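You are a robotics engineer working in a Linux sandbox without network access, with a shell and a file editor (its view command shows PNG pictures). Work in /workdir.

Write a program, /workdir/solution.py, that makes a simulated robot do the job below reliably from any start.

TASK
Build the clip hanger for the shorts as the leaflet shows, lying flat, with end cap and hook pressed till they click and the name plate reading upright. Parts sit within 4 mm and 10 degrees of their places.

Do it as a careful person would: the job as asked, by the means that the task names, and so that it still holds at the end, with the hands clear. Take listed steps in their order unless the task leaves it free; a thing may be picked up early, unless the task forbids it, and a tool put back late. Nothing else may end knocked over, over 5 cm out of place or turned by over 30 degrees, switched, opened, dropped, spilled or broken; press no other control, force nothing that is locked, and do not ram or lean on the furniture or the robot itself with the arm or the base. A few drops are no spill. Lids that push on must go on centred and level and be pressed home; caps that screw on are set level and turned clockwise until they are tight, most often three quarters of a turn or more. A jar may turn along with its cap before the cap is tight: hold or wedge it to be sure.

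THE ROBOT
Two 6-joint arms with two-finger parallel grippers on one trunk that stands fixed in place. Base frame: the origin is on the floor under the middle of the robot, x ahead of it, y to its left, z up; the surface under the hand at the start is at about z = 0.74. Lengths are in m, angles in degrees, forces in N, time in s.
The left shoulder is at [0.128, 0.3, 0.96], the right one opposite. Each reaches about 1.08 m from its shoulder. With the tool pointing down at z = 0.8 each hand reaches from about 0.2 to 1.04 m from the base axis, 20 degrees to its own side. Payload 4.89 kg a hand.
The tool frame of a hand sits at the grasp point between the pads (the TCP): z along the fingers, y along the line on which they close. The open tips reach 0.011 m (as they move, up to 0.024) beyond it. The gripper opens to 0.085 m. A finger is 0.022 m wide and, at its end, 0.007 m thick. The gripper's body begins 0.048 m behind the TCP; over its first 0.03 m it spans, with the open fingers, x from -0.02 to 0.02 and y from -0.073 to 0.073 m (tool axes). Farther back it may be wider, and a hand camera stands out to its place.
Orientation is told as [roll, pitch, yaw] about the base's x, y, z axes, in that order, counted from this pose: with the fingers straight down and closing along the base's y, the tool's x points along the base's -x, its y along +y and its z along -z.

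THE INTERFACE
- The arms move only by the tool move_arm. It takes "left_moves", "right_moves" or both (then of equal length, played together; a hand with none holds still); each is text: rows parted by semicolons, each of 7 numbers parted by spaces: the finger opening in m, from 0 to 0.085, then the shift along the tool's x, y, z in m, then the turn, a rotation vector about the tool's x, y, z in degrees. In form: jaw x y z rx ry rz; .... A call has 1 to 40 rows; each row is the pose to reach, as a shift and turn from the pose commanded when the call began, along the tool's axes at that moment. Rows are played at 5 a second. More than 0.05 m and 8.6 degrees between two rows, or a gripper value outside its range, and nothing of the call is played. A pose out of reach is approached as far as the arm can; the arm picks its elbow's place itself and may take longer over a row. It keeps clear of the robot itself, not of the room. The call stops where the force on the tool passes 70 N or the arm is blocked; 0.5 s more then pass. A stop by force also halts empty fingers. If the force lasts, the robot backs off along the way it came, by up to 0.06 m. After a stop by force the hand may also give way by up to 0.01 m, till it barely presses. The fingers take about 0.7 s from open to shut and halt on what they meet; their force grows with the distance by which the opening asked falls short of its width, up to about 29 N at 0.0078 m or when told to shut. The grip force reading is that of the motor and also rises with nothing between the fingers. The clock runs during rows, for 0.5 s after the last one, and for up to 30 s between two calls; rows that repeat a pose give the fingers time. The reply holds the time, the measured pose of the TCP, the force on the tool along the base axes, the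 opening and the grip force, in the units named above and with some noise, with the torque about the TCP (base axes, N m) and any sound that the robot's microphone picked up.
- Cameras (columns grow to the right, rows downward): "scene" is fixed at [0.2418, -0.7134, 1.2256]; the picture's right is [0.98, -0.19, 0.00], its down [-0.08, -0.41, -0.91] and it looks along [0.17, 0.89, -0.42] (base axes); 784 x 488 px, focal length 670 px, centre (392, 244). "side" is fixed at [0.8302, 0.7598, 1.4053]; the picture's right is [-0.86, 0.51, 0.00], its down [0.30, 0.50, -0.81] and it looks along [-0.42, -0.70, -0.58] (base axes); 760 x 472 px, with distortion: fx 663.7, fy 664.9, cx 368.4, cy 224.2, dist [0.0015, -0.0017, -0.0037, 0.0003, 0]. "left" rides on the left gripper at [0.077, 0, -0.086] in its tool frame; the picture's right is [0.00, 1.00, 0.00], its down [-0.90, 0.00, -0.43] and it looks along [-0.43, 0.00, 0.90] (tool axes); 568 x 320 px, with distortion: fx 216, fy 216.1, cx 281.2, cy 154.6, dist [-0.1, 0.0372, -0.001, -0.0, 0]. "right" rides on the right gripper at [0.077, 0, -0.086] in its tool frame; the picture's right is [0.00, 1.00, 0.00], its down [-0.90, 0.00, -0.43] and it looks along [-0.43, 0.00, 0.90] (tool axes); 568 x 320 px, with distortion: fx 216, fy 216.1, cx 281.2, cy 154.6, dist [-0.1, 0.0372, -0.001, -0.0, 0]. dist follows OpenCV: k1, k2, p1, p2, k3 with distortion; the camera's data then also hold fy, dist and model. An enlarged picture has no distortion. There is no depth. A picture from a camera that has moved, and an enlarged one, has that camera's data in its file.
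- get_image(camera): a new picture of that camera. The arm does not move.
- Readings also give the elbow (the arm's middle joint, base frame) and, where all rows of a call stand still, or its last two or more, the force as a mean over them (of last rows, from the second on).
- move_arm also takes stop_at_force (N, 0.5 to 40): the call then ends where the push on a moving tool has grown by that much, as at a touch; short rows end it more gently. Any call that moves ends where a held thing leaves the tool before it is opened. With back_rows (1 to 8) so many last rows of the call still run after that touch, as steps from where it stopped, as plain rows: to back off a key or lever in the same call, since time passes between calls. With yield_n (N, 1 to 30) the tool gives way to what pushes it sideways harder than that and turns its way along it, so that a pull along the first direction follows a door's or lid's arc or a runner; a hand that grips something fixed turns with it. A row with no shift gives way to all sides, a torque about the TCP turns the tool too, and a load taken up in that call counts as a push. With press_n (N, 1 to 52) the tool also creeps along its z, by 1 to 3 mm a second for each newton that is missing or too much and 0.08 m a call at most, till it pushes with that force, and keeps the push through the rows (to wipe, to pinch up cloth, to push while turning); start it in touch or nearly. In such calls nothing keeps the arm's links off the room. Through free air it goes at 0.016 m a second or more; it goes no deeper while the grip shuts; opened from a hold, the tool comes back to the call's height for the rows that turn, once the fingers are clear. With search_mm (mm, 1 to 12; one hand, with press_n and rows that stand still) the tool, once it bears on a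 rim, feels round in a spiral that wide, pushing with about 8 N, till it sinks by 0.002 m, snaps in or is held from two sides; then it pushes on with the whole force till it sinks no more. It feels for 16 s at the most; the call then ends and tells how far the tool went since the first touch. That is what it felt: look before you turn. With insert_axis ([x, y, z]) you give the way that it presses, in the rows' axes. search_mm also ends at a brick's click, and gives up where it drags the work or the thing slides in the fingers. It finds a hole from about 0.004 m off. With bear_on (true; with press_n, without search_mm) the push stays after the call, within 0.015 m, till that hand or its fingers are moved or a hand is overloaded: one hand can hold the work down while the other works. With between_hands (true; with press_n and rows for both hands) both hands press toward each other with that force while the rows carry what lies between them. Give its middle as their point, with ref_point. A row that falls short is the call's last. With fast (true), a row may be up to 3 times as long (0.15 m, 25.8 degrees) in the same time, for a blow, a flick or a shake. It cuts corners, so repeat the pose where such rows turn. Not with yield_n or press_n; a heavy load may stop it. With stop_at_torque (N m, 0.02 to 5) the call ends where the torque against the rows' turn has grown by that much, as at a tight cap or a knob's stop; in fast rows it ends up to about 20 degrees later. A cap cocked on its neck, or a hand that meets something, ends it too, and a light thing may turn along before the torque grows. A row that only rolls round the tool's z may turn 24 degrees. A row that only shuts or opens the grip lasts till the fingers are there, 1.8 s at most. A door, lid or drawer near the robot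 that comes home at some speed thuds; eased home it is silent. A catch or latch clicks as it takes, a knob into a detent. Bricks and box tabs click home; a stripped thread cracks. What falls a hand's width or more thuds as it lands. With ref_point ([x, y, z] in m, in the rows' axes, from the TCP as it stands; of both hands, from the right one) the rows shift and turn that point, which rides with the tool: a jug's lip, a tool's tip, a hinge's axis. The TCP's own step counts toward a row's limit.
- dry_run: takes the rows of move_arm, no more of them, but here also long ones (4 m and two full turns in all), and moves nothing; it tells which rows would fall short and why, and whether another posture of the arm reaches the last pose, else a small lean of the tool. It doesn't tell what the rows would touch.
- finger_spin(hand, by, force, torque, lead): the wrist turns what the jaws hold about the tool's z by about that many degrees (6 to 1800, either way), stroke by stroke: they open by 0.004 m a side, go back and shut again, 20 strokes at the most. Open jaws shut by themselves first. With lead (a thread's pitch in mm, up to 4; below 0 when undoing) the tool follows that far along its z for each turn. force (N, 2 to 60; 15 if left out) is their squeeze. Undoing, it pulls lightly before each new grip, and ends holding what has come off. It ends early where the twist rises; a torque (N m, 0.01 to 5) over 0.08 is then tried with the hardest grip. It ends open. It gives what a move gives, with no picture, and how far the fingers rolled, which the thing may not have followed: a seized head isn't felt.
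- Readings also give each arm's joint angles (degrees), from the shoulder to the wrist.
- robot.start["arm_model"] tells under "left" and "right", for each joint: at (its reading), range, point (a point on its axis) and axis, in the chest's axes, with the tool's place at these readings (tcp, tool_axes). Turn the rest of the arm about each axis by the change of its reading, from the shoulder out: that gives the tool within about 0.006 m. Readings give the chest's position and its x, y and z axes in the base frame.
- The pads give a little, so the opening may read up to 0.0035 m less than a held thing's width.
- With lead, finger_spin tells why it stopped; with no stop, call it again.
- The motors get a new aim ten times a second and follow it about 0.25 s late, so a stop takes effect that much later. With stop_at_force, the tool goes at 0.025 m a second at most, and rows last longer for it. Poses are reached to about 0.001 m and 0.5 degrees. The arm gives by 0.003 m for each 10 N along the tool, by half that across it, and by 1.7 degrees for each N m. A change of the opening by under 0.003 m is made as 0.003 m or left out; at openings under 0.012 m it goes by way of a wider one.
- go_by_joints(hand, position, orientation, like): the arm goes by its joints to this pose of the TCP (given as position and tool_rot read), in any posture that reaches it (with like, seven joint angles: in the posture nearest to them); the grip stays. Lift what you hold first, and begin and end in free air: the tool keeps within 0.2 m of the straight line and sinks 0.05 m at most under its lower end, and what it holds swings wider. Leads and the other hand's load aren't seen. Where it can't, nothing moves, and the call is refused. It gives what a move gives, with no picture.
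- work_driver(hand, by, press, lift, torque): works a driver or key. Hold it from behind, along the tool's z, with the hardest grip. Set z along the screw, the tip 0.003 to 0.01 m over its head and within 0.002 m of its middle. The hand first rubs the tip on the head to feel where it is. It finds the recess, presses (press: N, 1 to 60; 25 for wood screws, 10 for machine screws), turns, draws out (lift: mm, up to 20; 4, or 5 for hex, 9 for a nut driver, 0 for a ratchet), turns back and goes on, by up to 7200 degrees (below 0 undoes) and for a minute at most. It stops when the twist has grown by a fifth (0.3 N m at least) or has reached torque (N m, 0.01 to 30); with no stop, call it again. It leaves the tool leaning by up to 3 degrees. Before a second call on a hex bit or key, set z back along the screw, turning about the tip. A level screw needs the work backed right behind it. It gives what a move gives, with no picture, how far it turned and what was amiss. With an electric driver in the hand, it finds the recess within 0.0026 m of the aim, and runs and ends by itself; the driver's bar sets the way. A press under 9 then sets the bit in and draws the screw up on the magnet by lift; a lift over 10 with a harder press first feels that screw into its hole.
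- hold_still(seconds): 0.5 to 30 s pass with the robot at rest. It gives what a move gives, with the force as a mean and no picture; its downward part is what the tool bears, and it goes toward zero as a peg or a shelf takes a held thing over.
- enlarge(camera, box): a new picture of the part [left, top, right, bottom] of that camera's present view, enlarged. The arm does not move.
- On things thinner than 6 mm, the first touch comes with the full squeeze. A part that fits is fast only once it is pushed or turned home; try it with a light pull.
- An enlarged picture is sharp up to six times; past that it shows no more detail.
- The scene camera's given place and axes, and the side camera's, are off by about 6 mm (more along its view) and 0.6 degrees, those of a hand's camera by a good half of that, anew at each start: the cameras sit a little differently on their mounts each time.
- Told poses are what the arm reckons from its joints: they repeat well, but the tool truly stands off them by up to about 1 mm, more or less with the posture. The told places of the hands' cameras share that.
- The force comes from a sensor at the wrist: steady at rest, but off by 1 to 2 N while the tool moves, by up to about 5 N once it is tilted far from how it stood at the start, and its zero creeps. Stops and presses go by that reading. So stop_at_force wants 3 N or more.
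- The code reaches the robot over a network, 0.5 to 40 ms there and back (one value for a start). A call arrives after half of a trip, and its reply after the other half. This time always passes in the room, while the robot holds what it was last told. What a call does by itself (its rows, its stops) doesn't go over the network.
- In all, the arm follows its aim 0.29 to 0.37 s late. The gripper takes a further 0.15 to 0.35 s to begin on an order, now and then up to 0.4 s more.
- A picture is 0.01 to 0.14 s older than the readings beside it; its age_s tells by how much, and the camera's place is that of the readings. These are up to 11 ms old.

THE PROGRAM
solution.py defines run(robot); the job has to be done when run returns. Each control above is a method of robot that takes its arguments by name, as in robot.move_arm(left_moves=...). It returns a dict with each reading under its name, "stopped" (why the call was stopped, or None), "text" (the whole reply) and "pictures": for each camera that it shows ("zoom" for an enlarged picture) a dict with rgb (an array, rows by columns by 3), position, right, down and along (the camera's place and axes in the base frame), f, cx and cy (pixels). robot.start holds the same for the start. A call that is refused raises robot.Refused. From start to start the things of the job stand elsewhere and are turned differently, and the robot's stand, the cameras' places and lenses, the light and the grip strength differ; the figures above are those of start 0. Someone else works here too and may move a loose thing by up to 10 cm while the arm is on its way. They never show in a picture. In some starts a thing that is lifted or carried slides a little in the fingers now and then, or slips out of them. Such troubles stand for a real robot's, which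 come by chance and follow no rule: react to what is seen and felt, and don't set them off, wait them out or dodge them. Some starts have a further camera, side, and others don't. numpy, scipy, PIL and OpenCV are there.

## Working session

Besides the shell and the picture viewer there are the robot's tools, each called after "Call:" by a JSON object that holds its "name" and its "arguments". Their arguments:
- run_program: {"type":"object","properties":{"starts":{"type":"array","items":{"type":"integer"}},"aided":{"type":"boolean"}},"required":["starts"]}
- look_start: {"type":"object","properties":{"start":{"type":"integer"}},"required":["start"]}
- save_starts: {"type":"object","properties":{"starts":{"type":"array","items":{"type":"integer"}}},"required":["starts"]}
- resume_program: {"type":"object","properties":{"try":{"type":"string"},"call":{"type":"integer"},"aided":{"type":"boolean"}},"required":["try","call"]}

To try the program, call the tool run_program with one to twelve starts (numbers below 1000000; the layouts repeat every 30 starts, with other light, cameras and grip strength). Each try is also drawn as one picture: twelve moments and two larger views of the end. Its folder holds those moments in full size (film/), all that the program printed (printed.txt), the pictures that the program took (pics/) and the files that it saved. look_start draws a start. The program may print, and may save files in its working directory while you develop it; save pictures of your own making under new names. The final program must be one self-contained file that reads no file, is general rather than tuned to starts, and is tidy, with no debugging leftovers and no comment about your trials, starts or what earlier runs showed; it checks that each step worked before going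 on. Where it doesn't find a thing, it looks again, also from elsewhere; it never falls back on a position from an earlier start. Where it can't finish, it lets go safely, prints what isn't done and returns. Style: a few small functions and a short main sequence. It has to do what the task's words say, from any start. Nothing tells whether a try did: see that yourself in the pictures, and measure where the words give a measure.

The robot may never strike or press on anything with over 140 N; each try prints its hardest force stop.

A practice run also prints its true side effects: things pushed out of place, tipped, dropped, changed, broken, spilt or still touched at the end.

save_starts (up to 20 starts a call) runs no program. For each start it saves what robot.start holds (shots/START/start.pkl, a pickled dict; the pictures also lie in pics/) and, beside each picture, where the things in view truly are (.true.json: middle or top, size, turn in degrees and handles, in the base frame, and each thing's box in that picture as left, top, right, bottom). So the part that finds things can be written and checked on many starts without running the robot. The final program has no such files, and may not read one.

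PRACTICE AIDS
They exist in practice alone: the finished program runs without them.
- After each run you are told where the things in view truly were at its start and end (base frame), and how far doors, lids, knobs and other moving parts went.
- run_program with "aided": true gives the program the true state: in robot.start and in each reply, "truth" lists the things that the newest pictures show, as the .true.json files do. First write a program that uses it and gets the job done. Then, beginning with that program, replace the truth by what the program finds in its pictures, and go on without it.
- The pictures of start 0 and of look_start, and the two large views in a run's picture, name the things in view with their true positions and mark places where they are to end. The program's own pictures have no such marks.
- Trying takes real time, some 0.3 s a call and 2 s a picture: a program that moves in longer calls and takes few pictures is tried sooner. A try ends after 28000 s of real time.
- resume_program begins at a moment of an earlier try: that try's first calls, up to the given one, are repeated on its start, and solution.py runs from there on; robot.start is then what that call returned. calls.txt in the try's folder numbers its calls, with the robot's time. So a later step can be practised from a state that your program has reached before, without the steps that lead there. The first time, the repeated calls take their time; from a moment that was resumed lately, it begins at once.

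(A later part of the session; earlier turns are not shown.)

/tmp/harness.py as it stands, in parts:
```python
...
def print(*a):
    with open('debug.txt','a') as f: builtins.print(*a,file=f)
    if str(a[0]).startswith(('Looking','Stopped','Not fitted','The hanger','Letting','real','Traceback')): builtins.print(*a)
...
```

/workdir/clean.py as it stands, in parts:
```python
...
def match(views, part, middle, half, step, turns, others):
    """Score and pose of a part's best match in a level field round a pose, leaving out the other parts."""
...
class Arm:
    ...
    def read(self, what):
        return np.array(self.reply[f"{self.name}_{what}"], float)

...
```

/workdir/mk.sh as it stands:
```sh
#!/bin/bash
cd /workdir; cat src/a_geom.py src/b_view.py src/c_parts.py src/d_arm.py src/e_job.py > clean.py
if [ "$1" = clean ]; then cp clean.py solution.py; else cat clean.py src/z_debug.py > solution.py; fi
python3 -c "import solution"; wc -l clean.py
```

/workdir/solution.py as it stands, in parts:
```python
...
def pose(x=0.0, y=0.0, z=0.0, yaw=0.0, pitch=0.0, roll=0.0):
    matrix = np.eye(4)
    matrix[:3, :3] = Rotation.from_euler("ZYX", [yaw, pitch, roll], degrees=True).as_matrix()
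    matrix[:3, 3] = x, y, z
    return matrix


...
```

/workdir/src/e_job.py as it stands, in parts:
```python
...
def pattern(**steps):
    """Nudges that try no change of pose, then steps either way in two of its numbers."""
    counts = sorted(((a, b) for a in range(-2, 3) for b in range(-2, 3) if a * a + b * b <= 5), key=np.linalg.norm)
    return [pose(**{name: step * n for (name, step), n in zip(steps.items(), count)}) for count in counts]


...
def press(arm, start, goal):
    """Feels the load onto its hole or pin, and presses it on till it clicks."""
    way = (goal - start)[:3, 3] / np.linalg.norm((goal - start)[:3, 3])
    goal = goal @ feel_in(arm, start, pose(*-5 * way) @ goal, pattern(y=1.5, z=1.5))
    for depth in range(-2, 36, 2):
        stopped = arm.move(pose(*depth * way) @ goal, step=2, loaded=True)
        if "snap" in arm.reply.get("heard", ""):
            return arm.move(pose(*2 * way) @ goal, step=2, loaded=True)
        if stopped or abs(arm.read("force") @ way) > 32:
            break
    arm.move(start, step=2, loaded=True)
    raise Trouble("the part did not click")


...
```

```bash
cd /workdir && grep -n -v "^   survey" runs/055_start430/debug.txt | cut -c1-210 | sed -n '/thread rod/,$p' | grep -v "stopped in row . (.*" | head -120
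```

```text
141:thread rod t=578/553
142:  find frame (right) pic 68 sc 0.95 ag 1.00 [491.1 -22.7 754.8   0.2  -0.   -0. ] 0.87 | true [491. -23. 754.] yaw -90.0 tilt 90 z [746. 762.] | seat err 
143:  find sleeve (right) pic 69 sc 0.90 ag 1.00 [451.1 -23.4 754.8  90.1   0.   -0. ] 0.96 | true [451. -23. 754.] yaw -179.0 tilt 90 z [746. 762.] | seat err [-0.6  0.  -0.1]
144:  find right clip (right) pic 70 sc 0.97 ag 0.84 [ 442.3 -146.   754.8   -0.2   -0.    -0. ] 0.97 | true [ 442. -146.  754.] yaw -90.0 tilt 0 z [746. 762.] | seat err [ 0.8 -0.1 -0.3]
145:  find left clip (right) pic 71 sc 0.98 ag 0.78 [440.8  99.7 754.8   0.1  -0.   -0. ] 0.97 | true [440. 100. 754.] yaw -90.0 tilt 0 z [746. 762.] | seat err [ 0.1 -0.5 -0.1]
146:  find rod (right) pic 72 sc 0.91 ag 0.77 [312.2 -39.4 759.8  90.3  -0.   -0. ] 0.68 [312.4 -40.6 758.4  90.1   0.    0.1] 0.85 | true [312. -39. 759.] yaw -180.0 tilt 90 z [752. 766.] | seat err 
147:      t602 right [312.5 -86.4 754.3  90.3  -0.   -0. ] err [ 0.19 -0.04  0.52 -0.16  0.2   0.  ] F [0.1 0.6 1.3] T [-0.08  0.02  0.01] w 22.3  
148:      t603 right [312.5 -86.4 754.3  90.3  -0.   -0. ] err [ 0.19 -0.04  0.52  0.34  0.2   0.  ] F [0.3 0.7 1.7] T [0.02 0.05 0.02] w 5.5  
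149:      t612 left [470.7 121.3 785.5   0.2  -0.   -0. ] err [-0.07  0.22 -0.17 -0.18  0.   -0.3 ] F [-0.1  0.1 -0.2] T [ 0.01 -0.02  0.03] w 0.0  
150:      t614 left [470.7 121.3 765.8   0.2  -0.   -0. ] err [ 0.13 -0.28  0.42 -0.28  0.   -0.3 ] F [-0.3 -0.1  0. ] T [ 0.05 -0.05  0.03] w 0.0  
151:      t616 left [470.7 121.2 765.9   0.1  -0.   -0.1] err [ 0.05 -0.05 -4.71 -0.1   0.1  -0.11] F [-2.2  1.2 11.7] T [0.09 0.09 0.03] w 0.0  
152:      t620 right [ 452.3 -398.1  749.8   90.2    0.    -0. ] err [-0.14 -0.14 -0.    0.02 -0.1   0.1 ] F [0.  1.2 0.6] T [-0.18 -0.01  0.01] w 5.5  
153:      t631 right [ 451.7 -194.1  751.    90.2    0.    -0. ] err [ 0.16  0.41 -0.9   0.02 -0.1   0.1 ] F [0.1 0.4 0.2] T [-0.08  0.   -0.02] w 5.5  
154:      t638 right [ 452.  -310.8  749.3   90.2    0.    -0. ] err [-0.05 -0.3  -0.18  0.02 -0.1  -0.1 ] F [-0.1  1.2  1.4] T [-0.15 -0.01 -0.01] w 23.9  
155:      t639 right [ 452.  -310.8  749.3   90.2    0.    -0. ] err [-0.01 -0.1  -0.08  0.02 -0.2  -0.1 ] F [0.2 1.3 1.2] T [-0.15  0.03  0.  ] w 14.0  
156:      t646 right [ 451.7 -193.8  750.5   90.2    0.    -0. ] err [ 0.16 -0.57 -0.58  0.02  0.1  -0.1 ] F [-0.1  0.9  0.8] T [-0.25 -0.02 -0.03] w 14.0  
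157:      t648 right [ 451.6 -187.8  750.5   90.2    0.    -0. ] err [-0.47  0.07 -0.18  0.02  0.2  -0.2 ] F [ 0.6 -0.1  1. ] T [-0.24  0.03 -0.01] w 14.0  
158:  shortfall pic 74 0 true -0.30960193056296936
159:press_cap end cap t=656/652
160:  find frame (left) pic 75 sc 0.94 ag 1.00 [491.2 -22.6 753.5   0.1  -0.   -0. ] 0.96 | true [491. -23. 754.] yaw -90.0 tilt 90 z [746. 762.] | seat err 
161:  find end cap (left) pic 76 sc 0.95 ag 0.68 [372.5 229.7 752.3  90.1  -0.    0. ] 0.82 | true [372. 229. 753.] yaw 90.0 tilt 90 z [746. 759.] | seat err 
162:      t671 left [372.5 233.7 747.5  90.1  -0.    0. ] err [-0.26 -0.06  0.53 -0.   -0.3  -0.1 ] F [-0.3  0.4 -0.1] T [-0.02 -0.03  0.05] w 25.5  
163:      t673 left [372.5 233.7 747.5  90.1  -0.    0. ] err [-0.28  0.11  0.53 -0.    0.    0.3 ] F [-0.1  0.5 -0.3] T [-0.04  0.    0.05] w 15.2  
164:      t680 right [ 451.7 -215.7  786.8   90.1    0.    -0. ] err [ 0.45  0.29  0.42 -0.04 -0.    0.1 ] F [0.2 0.5 1.1] T [-0.06  0.01  0.  ] w 0.0  
165:      t682 right [ 451.7 -215.7  748.    90.1    0.    -0. ] err [ 0.25 -0.01  0.23 -0.04 -0.    0.1 ] F [-0.1  0.9  1.3] T [-0.11  0.    0.01] w 0.0  
166:      t684 right [ 451.6 -205.7  748.    90.1    0.    -0. ] err [ 0.05  0.27 -0.17 -0.04 -0.    0.1 ] F [0.1 1.  1.5] T [-0.14 -0.02 -0.03] w 0.0  
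167:      t688 left [450.7 160.5 749.2  90.1   0.   -0. ] err [ 0.27 -0.17 -0.1  -0.04 -0.1  -0.2 ] F [-0.2  0.   0.4] T [ 0.02 -0.03  0.04] w 15.2  
171:      t701 left [450.7 148.5 750.7  90.1   0.   -0. ] err [ 1.1   0.25  0.1   0.06 -0.4   0.  ] F [ 0.3  4.4 -0.9] T [0.06 0.03 0.05] w 15.2  
172:      t702 left [450.8 145.5 750.7  90.1   0.   -0. ] err [ 2.52  0.63 -0.3   0.06 -0.2   0.2 ] F [ 0.7  9.4 -0.6] T [0.12 0.05 0.02] w 15.2  
173:      t704 left [450.8 143.5 750.7  90.1   0.   -0. ] err [ 3.6   0.23 -1.    0.06 -0.4   0.2 ] F [ 0.3 11.9 -0.2] T [0.19 0.05 0.03] w 15.2  
174:      t705 left [450.8 141.5 750.7  90.1   0.   -0. ] err [ 4.68  0.04 -0.7   0.06 -0.6   0.2 ] F [-0.2 15.2 -0.8] T [ 0.3  -0.01  0.03] w 15.2  
175:      t706 left [450.8 139.5 750.7  90.1   0.   -0. ] err [ 5.67 -0.46 -0.7   0.06 -0.8   0.2 ] F [-0.2 18.1 -0.1] T [0.31 0.02 0.04] w 15.2  
176:      t707 left [450.8 137.5 750.7  90.1   0.   -0. ] err [ 5.67 -0.1   0.3   0.16 -0.8   0.1 ] F [-0.2 18.5  1.7] T [ 0.33 -0.02  0.02] w 15.2  
177:      t708 left [450.8 135.5 750.7  90.1   0.   -0. ] err [ 6.37 -0.15  1.5   0.06 -0.8   0.2 ] F [-1.1 20.3  3.7] T [ 0.29 -0.03  0.02] w 15.2  
178:      t710 left [450.8 133.5 750.7  90.1   0.   -0. ] err [ 2.03 -0.04  1.4   0.06 -0.    0.2 ] F [-1.7  8.   4.4] T [0.12 0.02 0.03] w 13.1  
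179:      t711 left [450.8 131.5 750.7  90.1   0.   -0. ] err [ 3.12  0.07  1.5   0.06 -0.2   0.2 ] F [-0.6 11.9  3.4] T [ 0.13 -0.02  0.04] w 13.1  
180:      t712 left [450.8 129.5 750.7  90.1   0.   -0. ] err [ 4.2  -0.13  1.4   0.16 -0.4   0.2 ] F [ 0.7 15.   3.8] T [0.17 0.07 0.04] w 13.1  
181:      t713 left [450.8 127.5 750.7  90.1   0.   -0. ] err [ 5.18  0.07  1.3   0.16 -0.6   0.2 ] F [-0.9 18.6  4.2] T [0.21 0.01 0.04] w 13.1  
182:      t714 left [450.8 125.5 750.7  90.1   0.   -0. ] err [ 6.32 -0.03  1.7   0.16 -0.7   0.2 ] F [ 0.1 21.2  4.1] T [0.3  0.08 0.05] w 13.1  
183:      t716 left [450.8 123.5 750.7  90.1   0.   -0. ] err [ 7.77 -0.22  1.5   0.16 -0.8   0.2 ] F [-1.9 23.7  5.2] T [0.39 0.01 0.03] w 13.1  
184:      t717 left [450.8 121.5 750.7  90.1   0.   -0. ] err [ 8.65 -0.02  1.5   0.16 -1.    0.2 ] F [-1.4 27.8  5.3] T [0.36 0.06 0.04] w 13.1  
185:      t718 left [450.8 119.5 750.7  90.1   0.   -0. ] err [ 9.33 -0.12  1.51  0.16 -1.2   0.2 ] F [-1.6 32.3  5.3] T [ 0.47 -0.07  0.02] w 13.1  
186:      t723 left [450.7 160.5 749.2  90.1   0.   -0. ] err [-0.79 -0.2   0.3   0.06  0.3   0.2 ] F [-0.1 -0.4 -0.4] T [ 0.1  -0.01  0.03] w 13.1  
187:Looking again: the part did not click
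188:      t733 left [372.4 233.6 755.6  90.1  -0.    0.1] err [ 0.1  -0.33  0.07  0.1   0.   -0.29] F [-0.1 -0.1 -0.1] T [ 0.04 -0.01  0.05] w 13.1  
189:      t735 left [372.4 233.6 747.1  90.1  -0.    0.1] err [-0.1  -0.23  0.07  0.1   0.   -0.29] F [-0.2  0.2 -0.3] T [-0.01 -0.03  0.04] w 13.1  
190:survey  t=728/741
196:  find frame (right) pic 83 sc 0.95 ag 1.00 [492.5 -27.2 754.8   0.1  -0.   -0. ] 0.86 | true [492. -28. 754.] yaw -90.0 tilt 90 z [746. 762.] | seat err 
197:press_cap end cap t=772/754
198:  find frame (left) pic 84 sc 0.93 ag 1.00 [492.4 -27.1 753.5   0.   -0.   -0. ] 0.96 | true [492. -28. 754.] yaw -90.0 tilt 90 z [746. 762.] | seat err 
199:  find end cap (left) pic 85 sc 0.95 ag 0.66 [369.7 235.3 752.3  88.1  -0.    0. ] 0.84 | true [369. 235. 753.] yaw 88.0 tilt 90 z [746. 759.] | seat err 
200:      t791 left [369.8 239.3 747.5  88.1  -0.    0. ] err [-0.38 -0.35  0.23  0.04 -0.1   0.1 ] F [-0.4  0.5 -0.1] T [-0.05 -0.05  0.06] w 25.5  
201:      t793 left [369.8 239.3 747.5  88.1  -0.    0. ] err [-0.28 -0.34  0.23  0.04 -0.1   0.1 ] F [-0.2  0.2  0. ] T [-0.01 -0.01  0.05] w 15.6  
202:      t800 right [ 452.5 -220.1  786.8   90.     0.    -0. ] err [ 0.12  0.04  0.32  0.17 -0.   -0.3 ] F [0.4 0.7 0.8] T [-0.1   0.05 -0.01] w 0.0  
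203:      t803 right [ 452.5 -220.1  748.    90.     0.    -0. ] err [-0.08 -0.66  0.43  0.17 -0.   -0.3 ] F [0.1 1.4 1.1] T [-0.19  0.02 -0.01] w 0.0  
204:      t805 right [ 452.5 -210.1  748.    90.     0.    -0. ] err [-0.68 -0.17 -0.37  0.17 -0.   -0.3 ] F [0.7 1.1 0.9] T [-0.14  0.09 -0.02] w 0.0  
205:      t809 left [452.3 156.1 748.9  90.    0.   -0. ] err [-0.3  -0.44 -0.1  -0.13 -0.    0.  ] F [-0.3  0.6  0.2] T [-0.07 -0.03  0.05] w 15.6  
206:      t811 left [452.3 144.1 748.9  90.    0.   -0. ] err [ 0.1  -0.14 -0.2  -0.13 -0.    0.  ] F [-0.1  0.6 -1.1] T [-0.02  0.    0.06] w 15.6  
207:      t812 left [452.3 141.1 748.9  90.    0.   -0. ] err [ 0.1  -0.03 -0.1  -0.13 -0.    0.  ] F [ 0.1  0.7 -1.1] T [-0.03  0.02  0.05] w 15.6  
208:      t814 left [452.3 139.1 748.9  90.    0.   -0. ] err [ 0.5   0.07 -0.1  -0.13 -0.    0.  ] F [-0.3  0.8 -0.7] T [-0.05 -0.05  0.04] w 15.6  
209:      t815 left [452.3 137.1 748.9  90.    0.   -0. ] err [ 1.19  0.07  0.1  -0.13 -0.2   0.  ] F [-0.1  4.  -1.3] T [0.05 0.   0.03] w 15.6  
210:      t816 left [452.3 135.1 748.9  90.    0.   -0. ] err [ 2.07  0.27  0.2  -0.13 -0.4   0.  ] F [-0.6  8.1 -1.6] T [ 0.08 -0.03  0.04] w 15.6  
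211:      t817 left [452.3 133.1 748.9  90.    0.   -0. ] err [ 2.95  0.11  0.2  -0.03 -0.6   0.1 ] F [-0.3 10.8 -1.1] T [ 0.16 -0.01  0.04] w 15.6  
212:      t818 left [452.3 131.1 748.9  90.    0.   -0. ] err [ 3.7   0.31 -0.5  -0.13 -0.7   0.1 ] F [-0.7 12.1 -1.3] T [ 0.19 -0.09  0.  ] w 15.6 snap 
213:      t820 left [452.3 137.1 748.9  90.    0.   -0. ] err [ 0.53 -0.03  0.   -0.13 -0.3   0.  ] F [-0.6  1.1 -1. ] T [ 0.24 -0.11  0.03] w 15.6  
214:set_in cube t=825/823
215:  find frame (right) pic 86 sc 0.92 ag 1.00 [492.9 -28.9 754.8  -0.   -0.   -0. ] 0.96 | true [492. -29. 754.] yaw -90.0 tilt 90 z [746. 762.] | seat err 
216:  find cube (right) pic 87 sc 0.92 ag 1.00 [ 528.9 -302.4  754.8   89.9   -0.    -0. ] 1.00 | true [ 529. -302.  754.] yaw -90.0 tilt 90 z [746. 762.] | seat err 
217:      t847 right [ 533.4 -302.4  749.8   -0.1   -0.     0. ] err [-0.46  0.41 -0.18 -0.04  0.1   0.1 ] F [0.2 0.8 1.3] T [-0.11  0.04 -0.04] w 25.5  
218:      t849 right [ 533.4 -302.4  749.8   -0.1   -0.     0. ] err [-0.46  0.51 -0.18 -0.04  0.1   0.1 ] F [0.2 0.8 1.2] T [-0.12  0.03 -0.02] w 16.1  
219:      t857 right [556.4 -28.9 756.6  -0.   -0.   -0. ] err [ 1.27 -0.11  0.2  -0.09 -0.2   0.1 ] F [0.2 0.9 1.4] T [-0.11  0.03 -0.02] w 16.1  
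220:      t859 right [556.4 -28.9 749.1  -0.   -0.   -0. ] err [ 0.17  0.19  0.4  -0.09 -0.2   0.1 ] F [1.1 0.7 2.8] T [-0.18  0.09  0.  ] w 16.1  
221:  find cube (right) pic 89 sc 0.90 ag 1.00 [552.5 -28.3 754.8  90.2  -0.    0. ] 1.00 | true [552. -29. 754.] yaw -90.0 tilt 90 z [746. 762.] | seat err [0.1 0.6 0.2]
222:press_hook hook t=868/829
223:  find frame (left) pic 91 sc 0.94 ag 1.00 [492.5 -28.4 753.5  -0.1  -0.   -0. ] 0.95 | true [492. -29. 754.] yaw -90.0 tilt 90 z [746. 762.] | seat err 
224:  find cube (left) pic 92 sc 0.90 ag 1.00 [552.5 -28.  753.5  90.   -0.    0. ] 1.00 | true [552. -29. 754.] yaw -90.0 tilt 90 z [746. 762.] | seat err [0.5 0.5 0.1]
225:  find hook (left) pic 94 sc 0.86 ag 1.00 [583.7 220.6 755.5   0.2   0.   -0. ] 0.85 [583.7 220.6 756.    0.1   0.4  -0.1] 0.86 | true [585. 220. 756.] yaw -90.0 tilt 90 z [751. 761.] | seat err 
226:      t894 left [575.9 220.6 751.    0.2   4.   -0. ] err [ 0.03 -0.1  -0.01 -0.05  0.    0.  ] F [0.3 0.7 0.7] T [-0.03  0.05  0.06] w 20.7  
227:      t896 left [575.9 220.6 751.    0.2   4.   -0. ] err [ 0.03 -0.1  -0.01 -0.05  0.    0.  ] F [0.2 0.3 0.6] T [0.   0.04 0.07] w 4.8  
228:      t906 right [486.5 -28.4 752.3  -0.1 -35.   -0. ] err [-0.68  0.04  0.53  0.06  0.1   0.04] F [ 0.2 -0.1 -1.8] T [ 0.   -0.19 -0.01] w 34.7  
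229:      t908 right [491.  -28.4 752.3  -0.1 -35.   -0. ] err [-0.1  -0.66  0.49  0.06  0.1   0.04] F [-0.2  0.  -1.9] T [-0.01 -0.25  0.  ] w 34.7  
230:      t912 left [611.7 -28.6 749.   -0.1   4.   -0. ] err [ 0.44 -0.29  0.03  0.17 -0.1  -0.21] F [-0.6 -0.2 -0.3] T [ 0.08 -0.08  0.08] w 4.8  
231:      t915 left [579.7 -28.6 749.   -0.1   4.   -0. ] err [ 0.37  0.45 -0.17 -0.33  0.1   0.22] F [-0.5 -0.2 -0.4] T [ 0.07 -0.04  0.06] w 4.8  
232:      t916 left [576.7 -28.5 749.   -0.1   4.   -0. ] err [ 0.34 -0.05 -0.37 -0.33  0.2   0.22] F [0.4 0.1 0.4] T [0.02 0.07 0.04] w 4.8  
233:      t918 left [574.7 -28.5 749.   -0.1   4.   -0. ] err [-0.14  0.14 -0.11 -0.23  0.1   0.22] F [ 0.4  0.  -1.3] T [0.08 0.02 0.05] w 4.8  
234:      t919 left [572.7 -28.5 749.   -0.1   4.   -0. ] err [ 1.01  0.4  -0.13 -0.23  0.    0.12] F [ 3.  -0.8 -1. ] T [ 0.12 -0.04  0.08] w 4.8  
235:      t920 left [570.7 -28.5 749.   -0.1   4.   -0. ] err [ 2.18  0.34  0.15 -0.23 -0.2   0.22] F [ 5.1  0.4 -1.2] T [ 0.08 -0.11  0.06] w 4.8  
236:      t921 left [568.7 -28.5 749.   -0.1   4.   -0. ] err [ 2.93  0.69  0.59 -0.13 -0.4   0.11] F [ 9.   0.8 -2. ] T [ 0.13 -0.18  0.03] w 4.8  
237:      t922 left [566.7 -28.5 749.   -0.1   4.   -0. ] err [ 3.95  0.7   0.96 -0.13 -0.5  -0.09] F [11.5  0.3 -2. ] T [ 0.07 -0.23  0.06] w 4.8  
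238:      t923 left [564.7 -28.5 749.   -0.1   4.   -0. ] err [ 4.85  0.84  0.72  0.07 -0.7  -0.  ] F [14.8  0.5 -2.2] T [ 0.09 -0.21  0.04] w 4.8  
239:      t924 left [562.7 -28.5 749.   -0.1   4.   -0. ] err [ 6.13  0.74  0.91  0.07 -0.9  -0.  ] F [16.6  0.4 -1.9] T [ 0.07 -0.35  0.04] w 4.8  
240:      t926 left [560.7 -28.5 749.   -0.1   4.   -0. ] err [ 6.65  1.04  1.84  0.17 -1.1  -0.01] F [18.3  1.1 -3.2] T [ 0.   -0.36  0.07] w 4.8 snap 
241:      t928 left [572.7 -28.5 749.   -0.1   4.   -0. ] err [ 0.05  0.39 -0.31 -0.03 -0.3   0.1 ] F [ 0.4  0.5 -2.2] T [ 0.07 -0.22  0.05] w 4.8  
242:set_in name plate t=933/931
243:  find frame (right) pic 96 sc 0.95 ag 1.00 [491.2 -27.9 754.8  -0.   -0.   -0. ] 0.87 | true [491. -28. 754.] yaw -90.0 tilt 90 z [746. 762.] | seat err 
244:  find name plate (right) pic 97 sc 0.78 ag 0.83 [ 552.8 -232.1  752.8 -123.2    0.    -0. ] 1.00 | true [ 552. -232.  752.] yaw -123.0 tilt 0 z [746. 758.] | seat err 
245:      t950 right [ 552.8 -232.1  752.8 -123.2    0.    -0. ] err [ 0.06  0.15  0.32 -0.06 -0.    0.  ] F [0.3 1.4 1.7] T [-0.21  0.04 -0.02] w 25.3  
246:      t952 right [ 552.8 -232.1  752.8 -123.2    0.    -0. ] err [ 0.06  0.15  0.32 -0.06 -0.    0.  ] F [0.2 1.5 1.5] T [-0.23  0.02 -0.02] w 14.7  
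247:      t960 right [512.2 -28.  765.6 -90.   -0.    0. ] err [ 0.34 -0.36  0.3  -0.07  0.2   0.1 ] F [0.3 0.9 1.3] T [-0.13  0.05  0.  ] w 14.7  
248:      t961 right [512.2 -28.  763.6 -90.   -0.    0. ] err [-0.46  0.34  0.7  -0.07  0.2   0.1 ] F [-0.1  1.3  2. ] T [-0.23  0.07 -0.02] w 14.7  
249:  find name plate (right) pic 98 sc 0.80 ag 0.80 [513.  -27.9 763.8 -89.9   0.   -0. ] 1.00 | true [513. -28. 763.] yaw -90.0 tilt 0 z [757. 769.] | seat err [0.  0.8 0.1]
250:The hanger is built.
251:real 1849 moves 406 pics 99
```

```bash
cd /workdir && grep -n -B3 -A22 "lost its load" runs/055_start435/debug.txt | cut -c1-210
```

```text
39-  find left clip (left) pic 29 sc 0.98 ag 0.72 [657.  224.4 752.5 -90.1   0.    0. ] 0.98 | true [657. 224. 754.] yaw 180.0 tilt 0 z [746. 762.] | seat err 
40-      t193 left [657.  241.4 747.5 -90.1   0.    0. ] err [ 0.15  0.01  0.07  0.14 -0.   -0.  ] F [ 0.1 -0.2  0.2] T [0.03 0.02 0.  ] w 32.3  
41-      t195 left [657.  241.4 747.5 -90.1   0.    0. ] err [ 0.15  0.01  0.07  0.14 -0.   -0.  ] F [ 0.1 -0.2  0.2] T [0.02 0.01 0.  ] w 22.0  
42:Looking again: the left hand lost its load
43-survey  t=153/201
44-   survey frame 0.87 [692. -70.  -0.]
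45-   survey rod 0.87 [512.  -85.9  90. ]
46-   survey hook 0.83 [782.2 169.9  -0. ]
47-   survey left clip 0.82 [656.2 186.  -75. ]
48-   survey name plate 0.65 [ 591.8 -349.9  135. ]
49-   survey end cap 0.71 [570.2 180.1 -67.5]
50-   survey cube 0.83 [ 655.8 -308.    90. ]
51-  find frame (right) pic 36 sc 0.90 ag 1.00 [689.3 -69.3 753.1   0.   -0.    0. ] 0.87 | true [690. -70. 754.] yaw -90.0 tilt 90 z [746. 762.] | seat err 
52-set_in left clip t=239/214
53-  find frame (left) pic 37 sc 0.89 ag 1.00 [689.4 -69.5 752.5   0.1  -0.    0. ] 0.93 | true [690. -70. 754.] yaw -90.0 tilt 90 z [746. 762.] | seat err 
54-  find left clip (left) pic 38 sc 0.00 ag 0.53 TIPPED [654.2 176.5 752.5 177.2   0.    0. ] 0.00 | true [706. 131. 754.] yaw -157.0 tilt 0 z [746. 762.] | seat err 
55-Looking again: the left clip is not where it was
56-survey  t=244/256
57-   survey frame 0.95 [690. -70.  -0.]
58-   survey rod 0.89 [512.  -87.9  90. ]
59-   survey hook 0.82 [782.2 169.9  -0. ]
60-   survey left clip 0.94 [706.2 130.  -67.5]
61-   survey left clip 0.00 [649.4 188.3 105. ]
62-   survey name plate 0.65 [ 591.8 -349.9  126. ]
63-   survey end cap 0.69 [570.2 180.1 -67.5]
64-   survey cube 0.89 [ 659.8 -308.    90. ]
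```

View /workdir/start0/pics/000_scene.png

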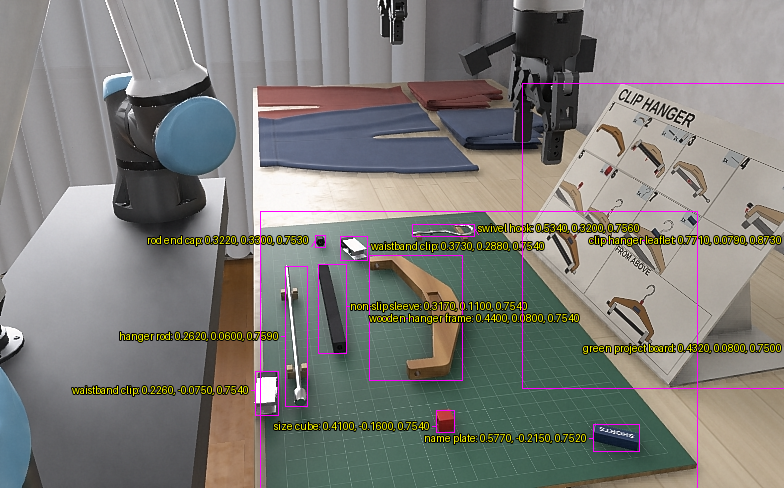

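```bash
cd /workdir && python3 - <<'E'
import glob,re,numpy as np
np.set_printoptions(suppress=True,precision=1,linewidth=200)
res={'cap':[],'hook':[]}
for f in sorted(glob.glob('runs/04[4-9]_start*/debug.txt')+glob.glob('runs/05*_start*/debug.txt')):
    txt=open(f).read()
    for m in re.finditer(r'^press_(cap|hook) .*?(?=^(?:press_|set_in|survey|thread|lay_aside|The hanger|Not fit))',txt,re.S|re.M):
        kind=m.group(1); ax=1 if kind=='cap' else 0
        rows=[]
        for line in m.group(0).split('\n'):
            r=re.match(r'\s+t\d+ left \[([^\]]*)\] err \[([^\]]*)\] F \[([^\]]*)\]',line)
            if r: rows.append((np.array(r.group(1).split(),float),np.array(r.group(3).split(),float),'stopped' in line,'snap' in line))
        for i in range(2,len(rows)-2):
            d=rows[i][0][ax]-rows[i+1][0][ax]; d2=rows[i+1][0][ax]-rows[i+2][0][ax]
            if abs(d-3)<0.25 and abs(d2-2)<0.25 and not rows[i][2]:
                base=rows[2][1][ax]
                res[kind].append((any(r[3] for r in rows),[rows[i+k][1][ax]-base for k in range(3)],f.split('/')[1],sum(r[2] for r in rows)));break
for k,v in res.items():
    good=np.array([x[1] for x in v if x[0]])
    print(k,len(good),'good force at -5,-2,0: pct',np.percentile(good,[50,90,99,100],axis=0).T.tolist())
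    for x in v:
        if not x[0] or x[1][1]>3: print('   ',x[0],np.array(x[1]),x[2],x[3])
E
```

```text
cap 85 good force at -5,-2,0: pct [[0.30000000000000004, 0.8, 1.5319999999999994, 1.7], [0.3, 0.9600000000000009, 1.3159999999999996, 1.4], [0.5, 1.6600000000000008, 4.116, 4.2]]
    False [3.5 6.  9.5] 046_start300 2
    False [2.9 5.4 8.4] 046_start300 4
    False [1.7 3.6 7.8] 046_start300 4
    False [ 2.6  7.7 11.8] 046_start300 2
    False [3.1 5.6 8.9] 046_start300 2
    False [ 4.7  6.4 10.5] 046_start300 2
    False [ 2.8  7.8 10.9] 046_start311 3
    False [ 1.8  7.1 10.5] 053_start418 3
    False [ 4.4  9.4 11.9] 055_start430 3
hook 99 good force at -5,-2,0: pct [[0.30000000000000004, 1.0999999999999999, 1.5039999999999991, 1.7000000000000002], [0.30000000000000004, 0.9, 1.4, 1.4000000000000001], [1.0, 2.0200000000000005, 2.707999999999998, 3.1]]
```

```bash
cd /workdir && python3 - <<'E'
p='src/e_job.py'; s=open(p).read()
s=s.replace("pose(*-5 * way) @ goal, pattern(y=1.5, z=1.5))\n    for depth in range(-2, 36, 2):","pose(*-2 * way) @ goal, pattern(y=1.5, z=1.5))\n    for depth in range(0, 36, 2):")
open(p,'w').write(s)
E
./mk.sh clean; diff old/v52/e_job.py src/e_job.py; python3 -m pyflakes solution.py 2>&1 | head; grep -n -i -E "start [0-9]|truth|debug|trial|open\(|pickle|run [0-9]" solution.py; grep -n "#" solution.py | cut -c1-150
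```

```text
1018 clean.py
28a29,32
>     def off_mat(self, part):
>         """How far a part's middle lies beyond the mat's edge; on the mat, that is below 0."""
>         return (abs(at(inverse(self.right.mat), part.place[:3, 3])) - MAT)[:2].max()
> 
33,35c37,38
<         middle = part.place[:3, 3]
<         beside = (abs(at(inverse(self.right.mat), middle)) > MAT)[:2].any()
<         return part.rise + 2 * self.frame.rise * (room(self.obstacles(part), middle) < 0) - MAT[2] * beside
---
>         on_top = room(self.obstacles(part), part.place[:3, 3]) < 0
>         return part.rise + 2 * self.frame.rise * on_top - MAT[2] * (self.off_mat(part) > 0)
72,74c75,78
<     """Looks over the whole mat for the frame and all that is not built in."""
<     views = [bench.alone(arm).look(arm.mat @ pose(x + shift, arm.side * 190 - shift), (135, 280), (-60, 0, 330))
<              for arm in bench.arms for x in (-115, 115)]
---
>     """Looks over the mat and the table on both sides of it for the frame and all that is not built in."""
>     views = [bench.alone(arm).look(arm.mat @ pose(x + shift, arm.side * y - shift, yaw=arm.side * yaw),
>                                    (135, 280), (-60, 0, 330))
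>              for arm in bench.arms for x, y, yaw in ((-115, 190, 0), (115, 190, 0), (0, 430, 90))]
80c84
<         score, place = match(views, part, field, (254, 460), 2, part.turns(4), bench.others(part))
---
>         score, place = match(views, part, field, (254, 530), 2, part.turns(4), bench.others(part))
185c189
<     """Takes a part as it has to be held for its seat, first laying it elsewhere where that can't be done."""
---
>     """Takes a part as it has to be held for its seat; where that can't be done, or it may lean, moves it first."""
189,190c193,194
<         leaning = part.colour != "metal" and part.overlap(bench.obstacles(part)) > 3
<         if merit > 0 and not part.tipped and not leaning:
---
>         level = part.overlap(bench.obstacles(part)) <= 3 and bench.off_mat(part) < -10
>         if merit > 0 and not part.tipped and (level or part.colour == "metal"):
196,197c200,201
< def free_spot(bench, part):
<     """The nearest pose on the mat at which a part and the fingers round it are in reach and in the way of nothing."""
---
> def free_spot(bench, part, leaning=False):
>     """The nearest spot on the mat where a part is in nothing's way, and in reach of an upright or a leaning hand."""
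200,202c204,206
<     too_near = [box(0, 370 if part.tipped else 270, -190, 300) * [1, arm.side] + arm.shoulder[:2] for arm in bench.arms]
<     too_far = [box(710, 1300, -900, 900)]
<     taken = bench.obstacles(part) + [bench.zone(other) for other in bench.loose()] + too_near + too_far
---
>     shoulders = [box(0, 270, -190, 300) * [1, arm.side] + arm.shoulder[:2] for arm in bench.arms]
>     out_of_reach = [box(0, 460 * leaning, -900, 900), box(710, 1300, -900, 900), *shoulders]
>     taken = bench.obstacles(part) + [bench.zone(other) for other in bench.loose()] + out_of_reach
225d228
<         spot = pose(*free_spot(bench, part), arm.mat[2, 3] + part.rise, yaw)
227a231
>             spot = pose(*free_spot(bench, part, part.tipped or grips is leaning), arm.mat[2, 3] + part.rise, yaw)
279,280c283,284
<     goal = goal @ feel_in(arm, start, pose(*-5 * way) @ goal, pattern(y=1.5, z=1.5))
<     for depth in range(-2, 36, 2):
---
>     goal = goal @ feel_in(arm, start, pose(*-2 * way) @ goal, pattern(y=1.5, z=1.5))
>     for depth in range(0, 36, 2):
422c426
<             survey(bench, 25 * (sum(failures.values()) % 3))
---
>             survey(bench, (0, 25, -25)[sum(failures.values()) % 3])
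python3.13: No module named pyflakes
16:TABLE = 740                     # about where the work surface is
17:MAT = (210, 340, 6)             # half depth, half width and thickness of the mat
19:GRID = 20                       # spacing of the lines on the mat
20:CONTRAST = np.array([[0.3, 1, 0], [0.4, -1, 1], [0.3, 0, -1]])   # brightness and two colour differences
21:TIP = 24                        # from the TCP to the tips of nearly shut fingers
22:PAD = 11                        # half the width of a finger
23:OPEN = 85                       # the fingers' widest opening
24:WRIST_OFFSET = 134              # how far the wrist stands beside the plane of the arm
25:CARRY = 40                      # height of the fingertips at which a load clears all on the mat, even if it slides
26:OUTSIDE, HALFWAY = 325, 121     # how far the rod is short of home before it goes in, and when the grip is changed
33:# ---------------------------------------------------------------- geometry
117:# ---------------------------------------------------------------- pictures
166:    washed_out = over(g - b, 0.3, 0.08) * over(r - g, -0.1, 0.1)        # wood so bright that its red is cut off
217:# ---------------------------------------------------------------- parts
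225:    top: float                  # height over the origin at which the outline is seen
226:    rise: float                 # height of the origin over the mat before it is built in
227:    seat: np.ndarray            # pose in the frame's axes when the hanger is built
228:    zone: np.ndarray = None     # what has to be free to fit it, in the frame's axes
229:    grip: np.ndarray = None     # pose of the fingertips in the part's axes
230:    width: float = 16           # opening of the fingers then
231:    period: float = 360         # turn after which it is the same
232:    marks: tuple = ()           # what tells its ends apart: where it is light (#), or where it is at all (o)
233:    place: np.ndarray = None    # pose at which it was last seen
234:    tipped: bool = False        # whether it then lay on a wrong side
262:    text = ("      ###  #   #  ###  ####  ##### ###      ",
263:            "     ## ## #   # ## ## #  ##   #  ## ##     ",
264:            "     ##    #   # #   # #  ##   #  ##        ",
265:            "      #### ##### #   # ####    #   ####     ",
266:            "     #   # #   # ## ## #  #    #  #   #     ",
267:            "      ###  #   #  ###  #  ##   #   ###      ")
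273:                   box(-85, -20, y - 32, y + 32), pose(-17, 0, -5), 22, marks=(" ####",))
362:    spread = np.array([20, 20, height, 20, pitch, roll])        # how freely each number of the pose may change
380:# ---------------------------------------------------------------- arms
388:        self.held, self.origin = 0, None        # the width of its load, and the pose at which it took it
389:        self.missed = []                        # the poses at which a grip has failed
516:            if not self.can(home):              # too near the robot's body to go straight
569:# ---------------------------------------------------------------- the work place
576:        self.troubles = Trouble, robot.Refused, ValueError      # the last comes of a fit that has nothing to go by
580:        self.first = None       # pose at which the frame was first seen
581:        self.rests = []         # outlines of the blocks under the rod and the hook
582:        self.threaded = False   # whether the rod was let go of in the frame
653:            # either it was moved, or something else looks like it
726:# ---------------------------------------------------------------- handling
861:# ---------------------------------------------------------------- the leaflet's steps
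```

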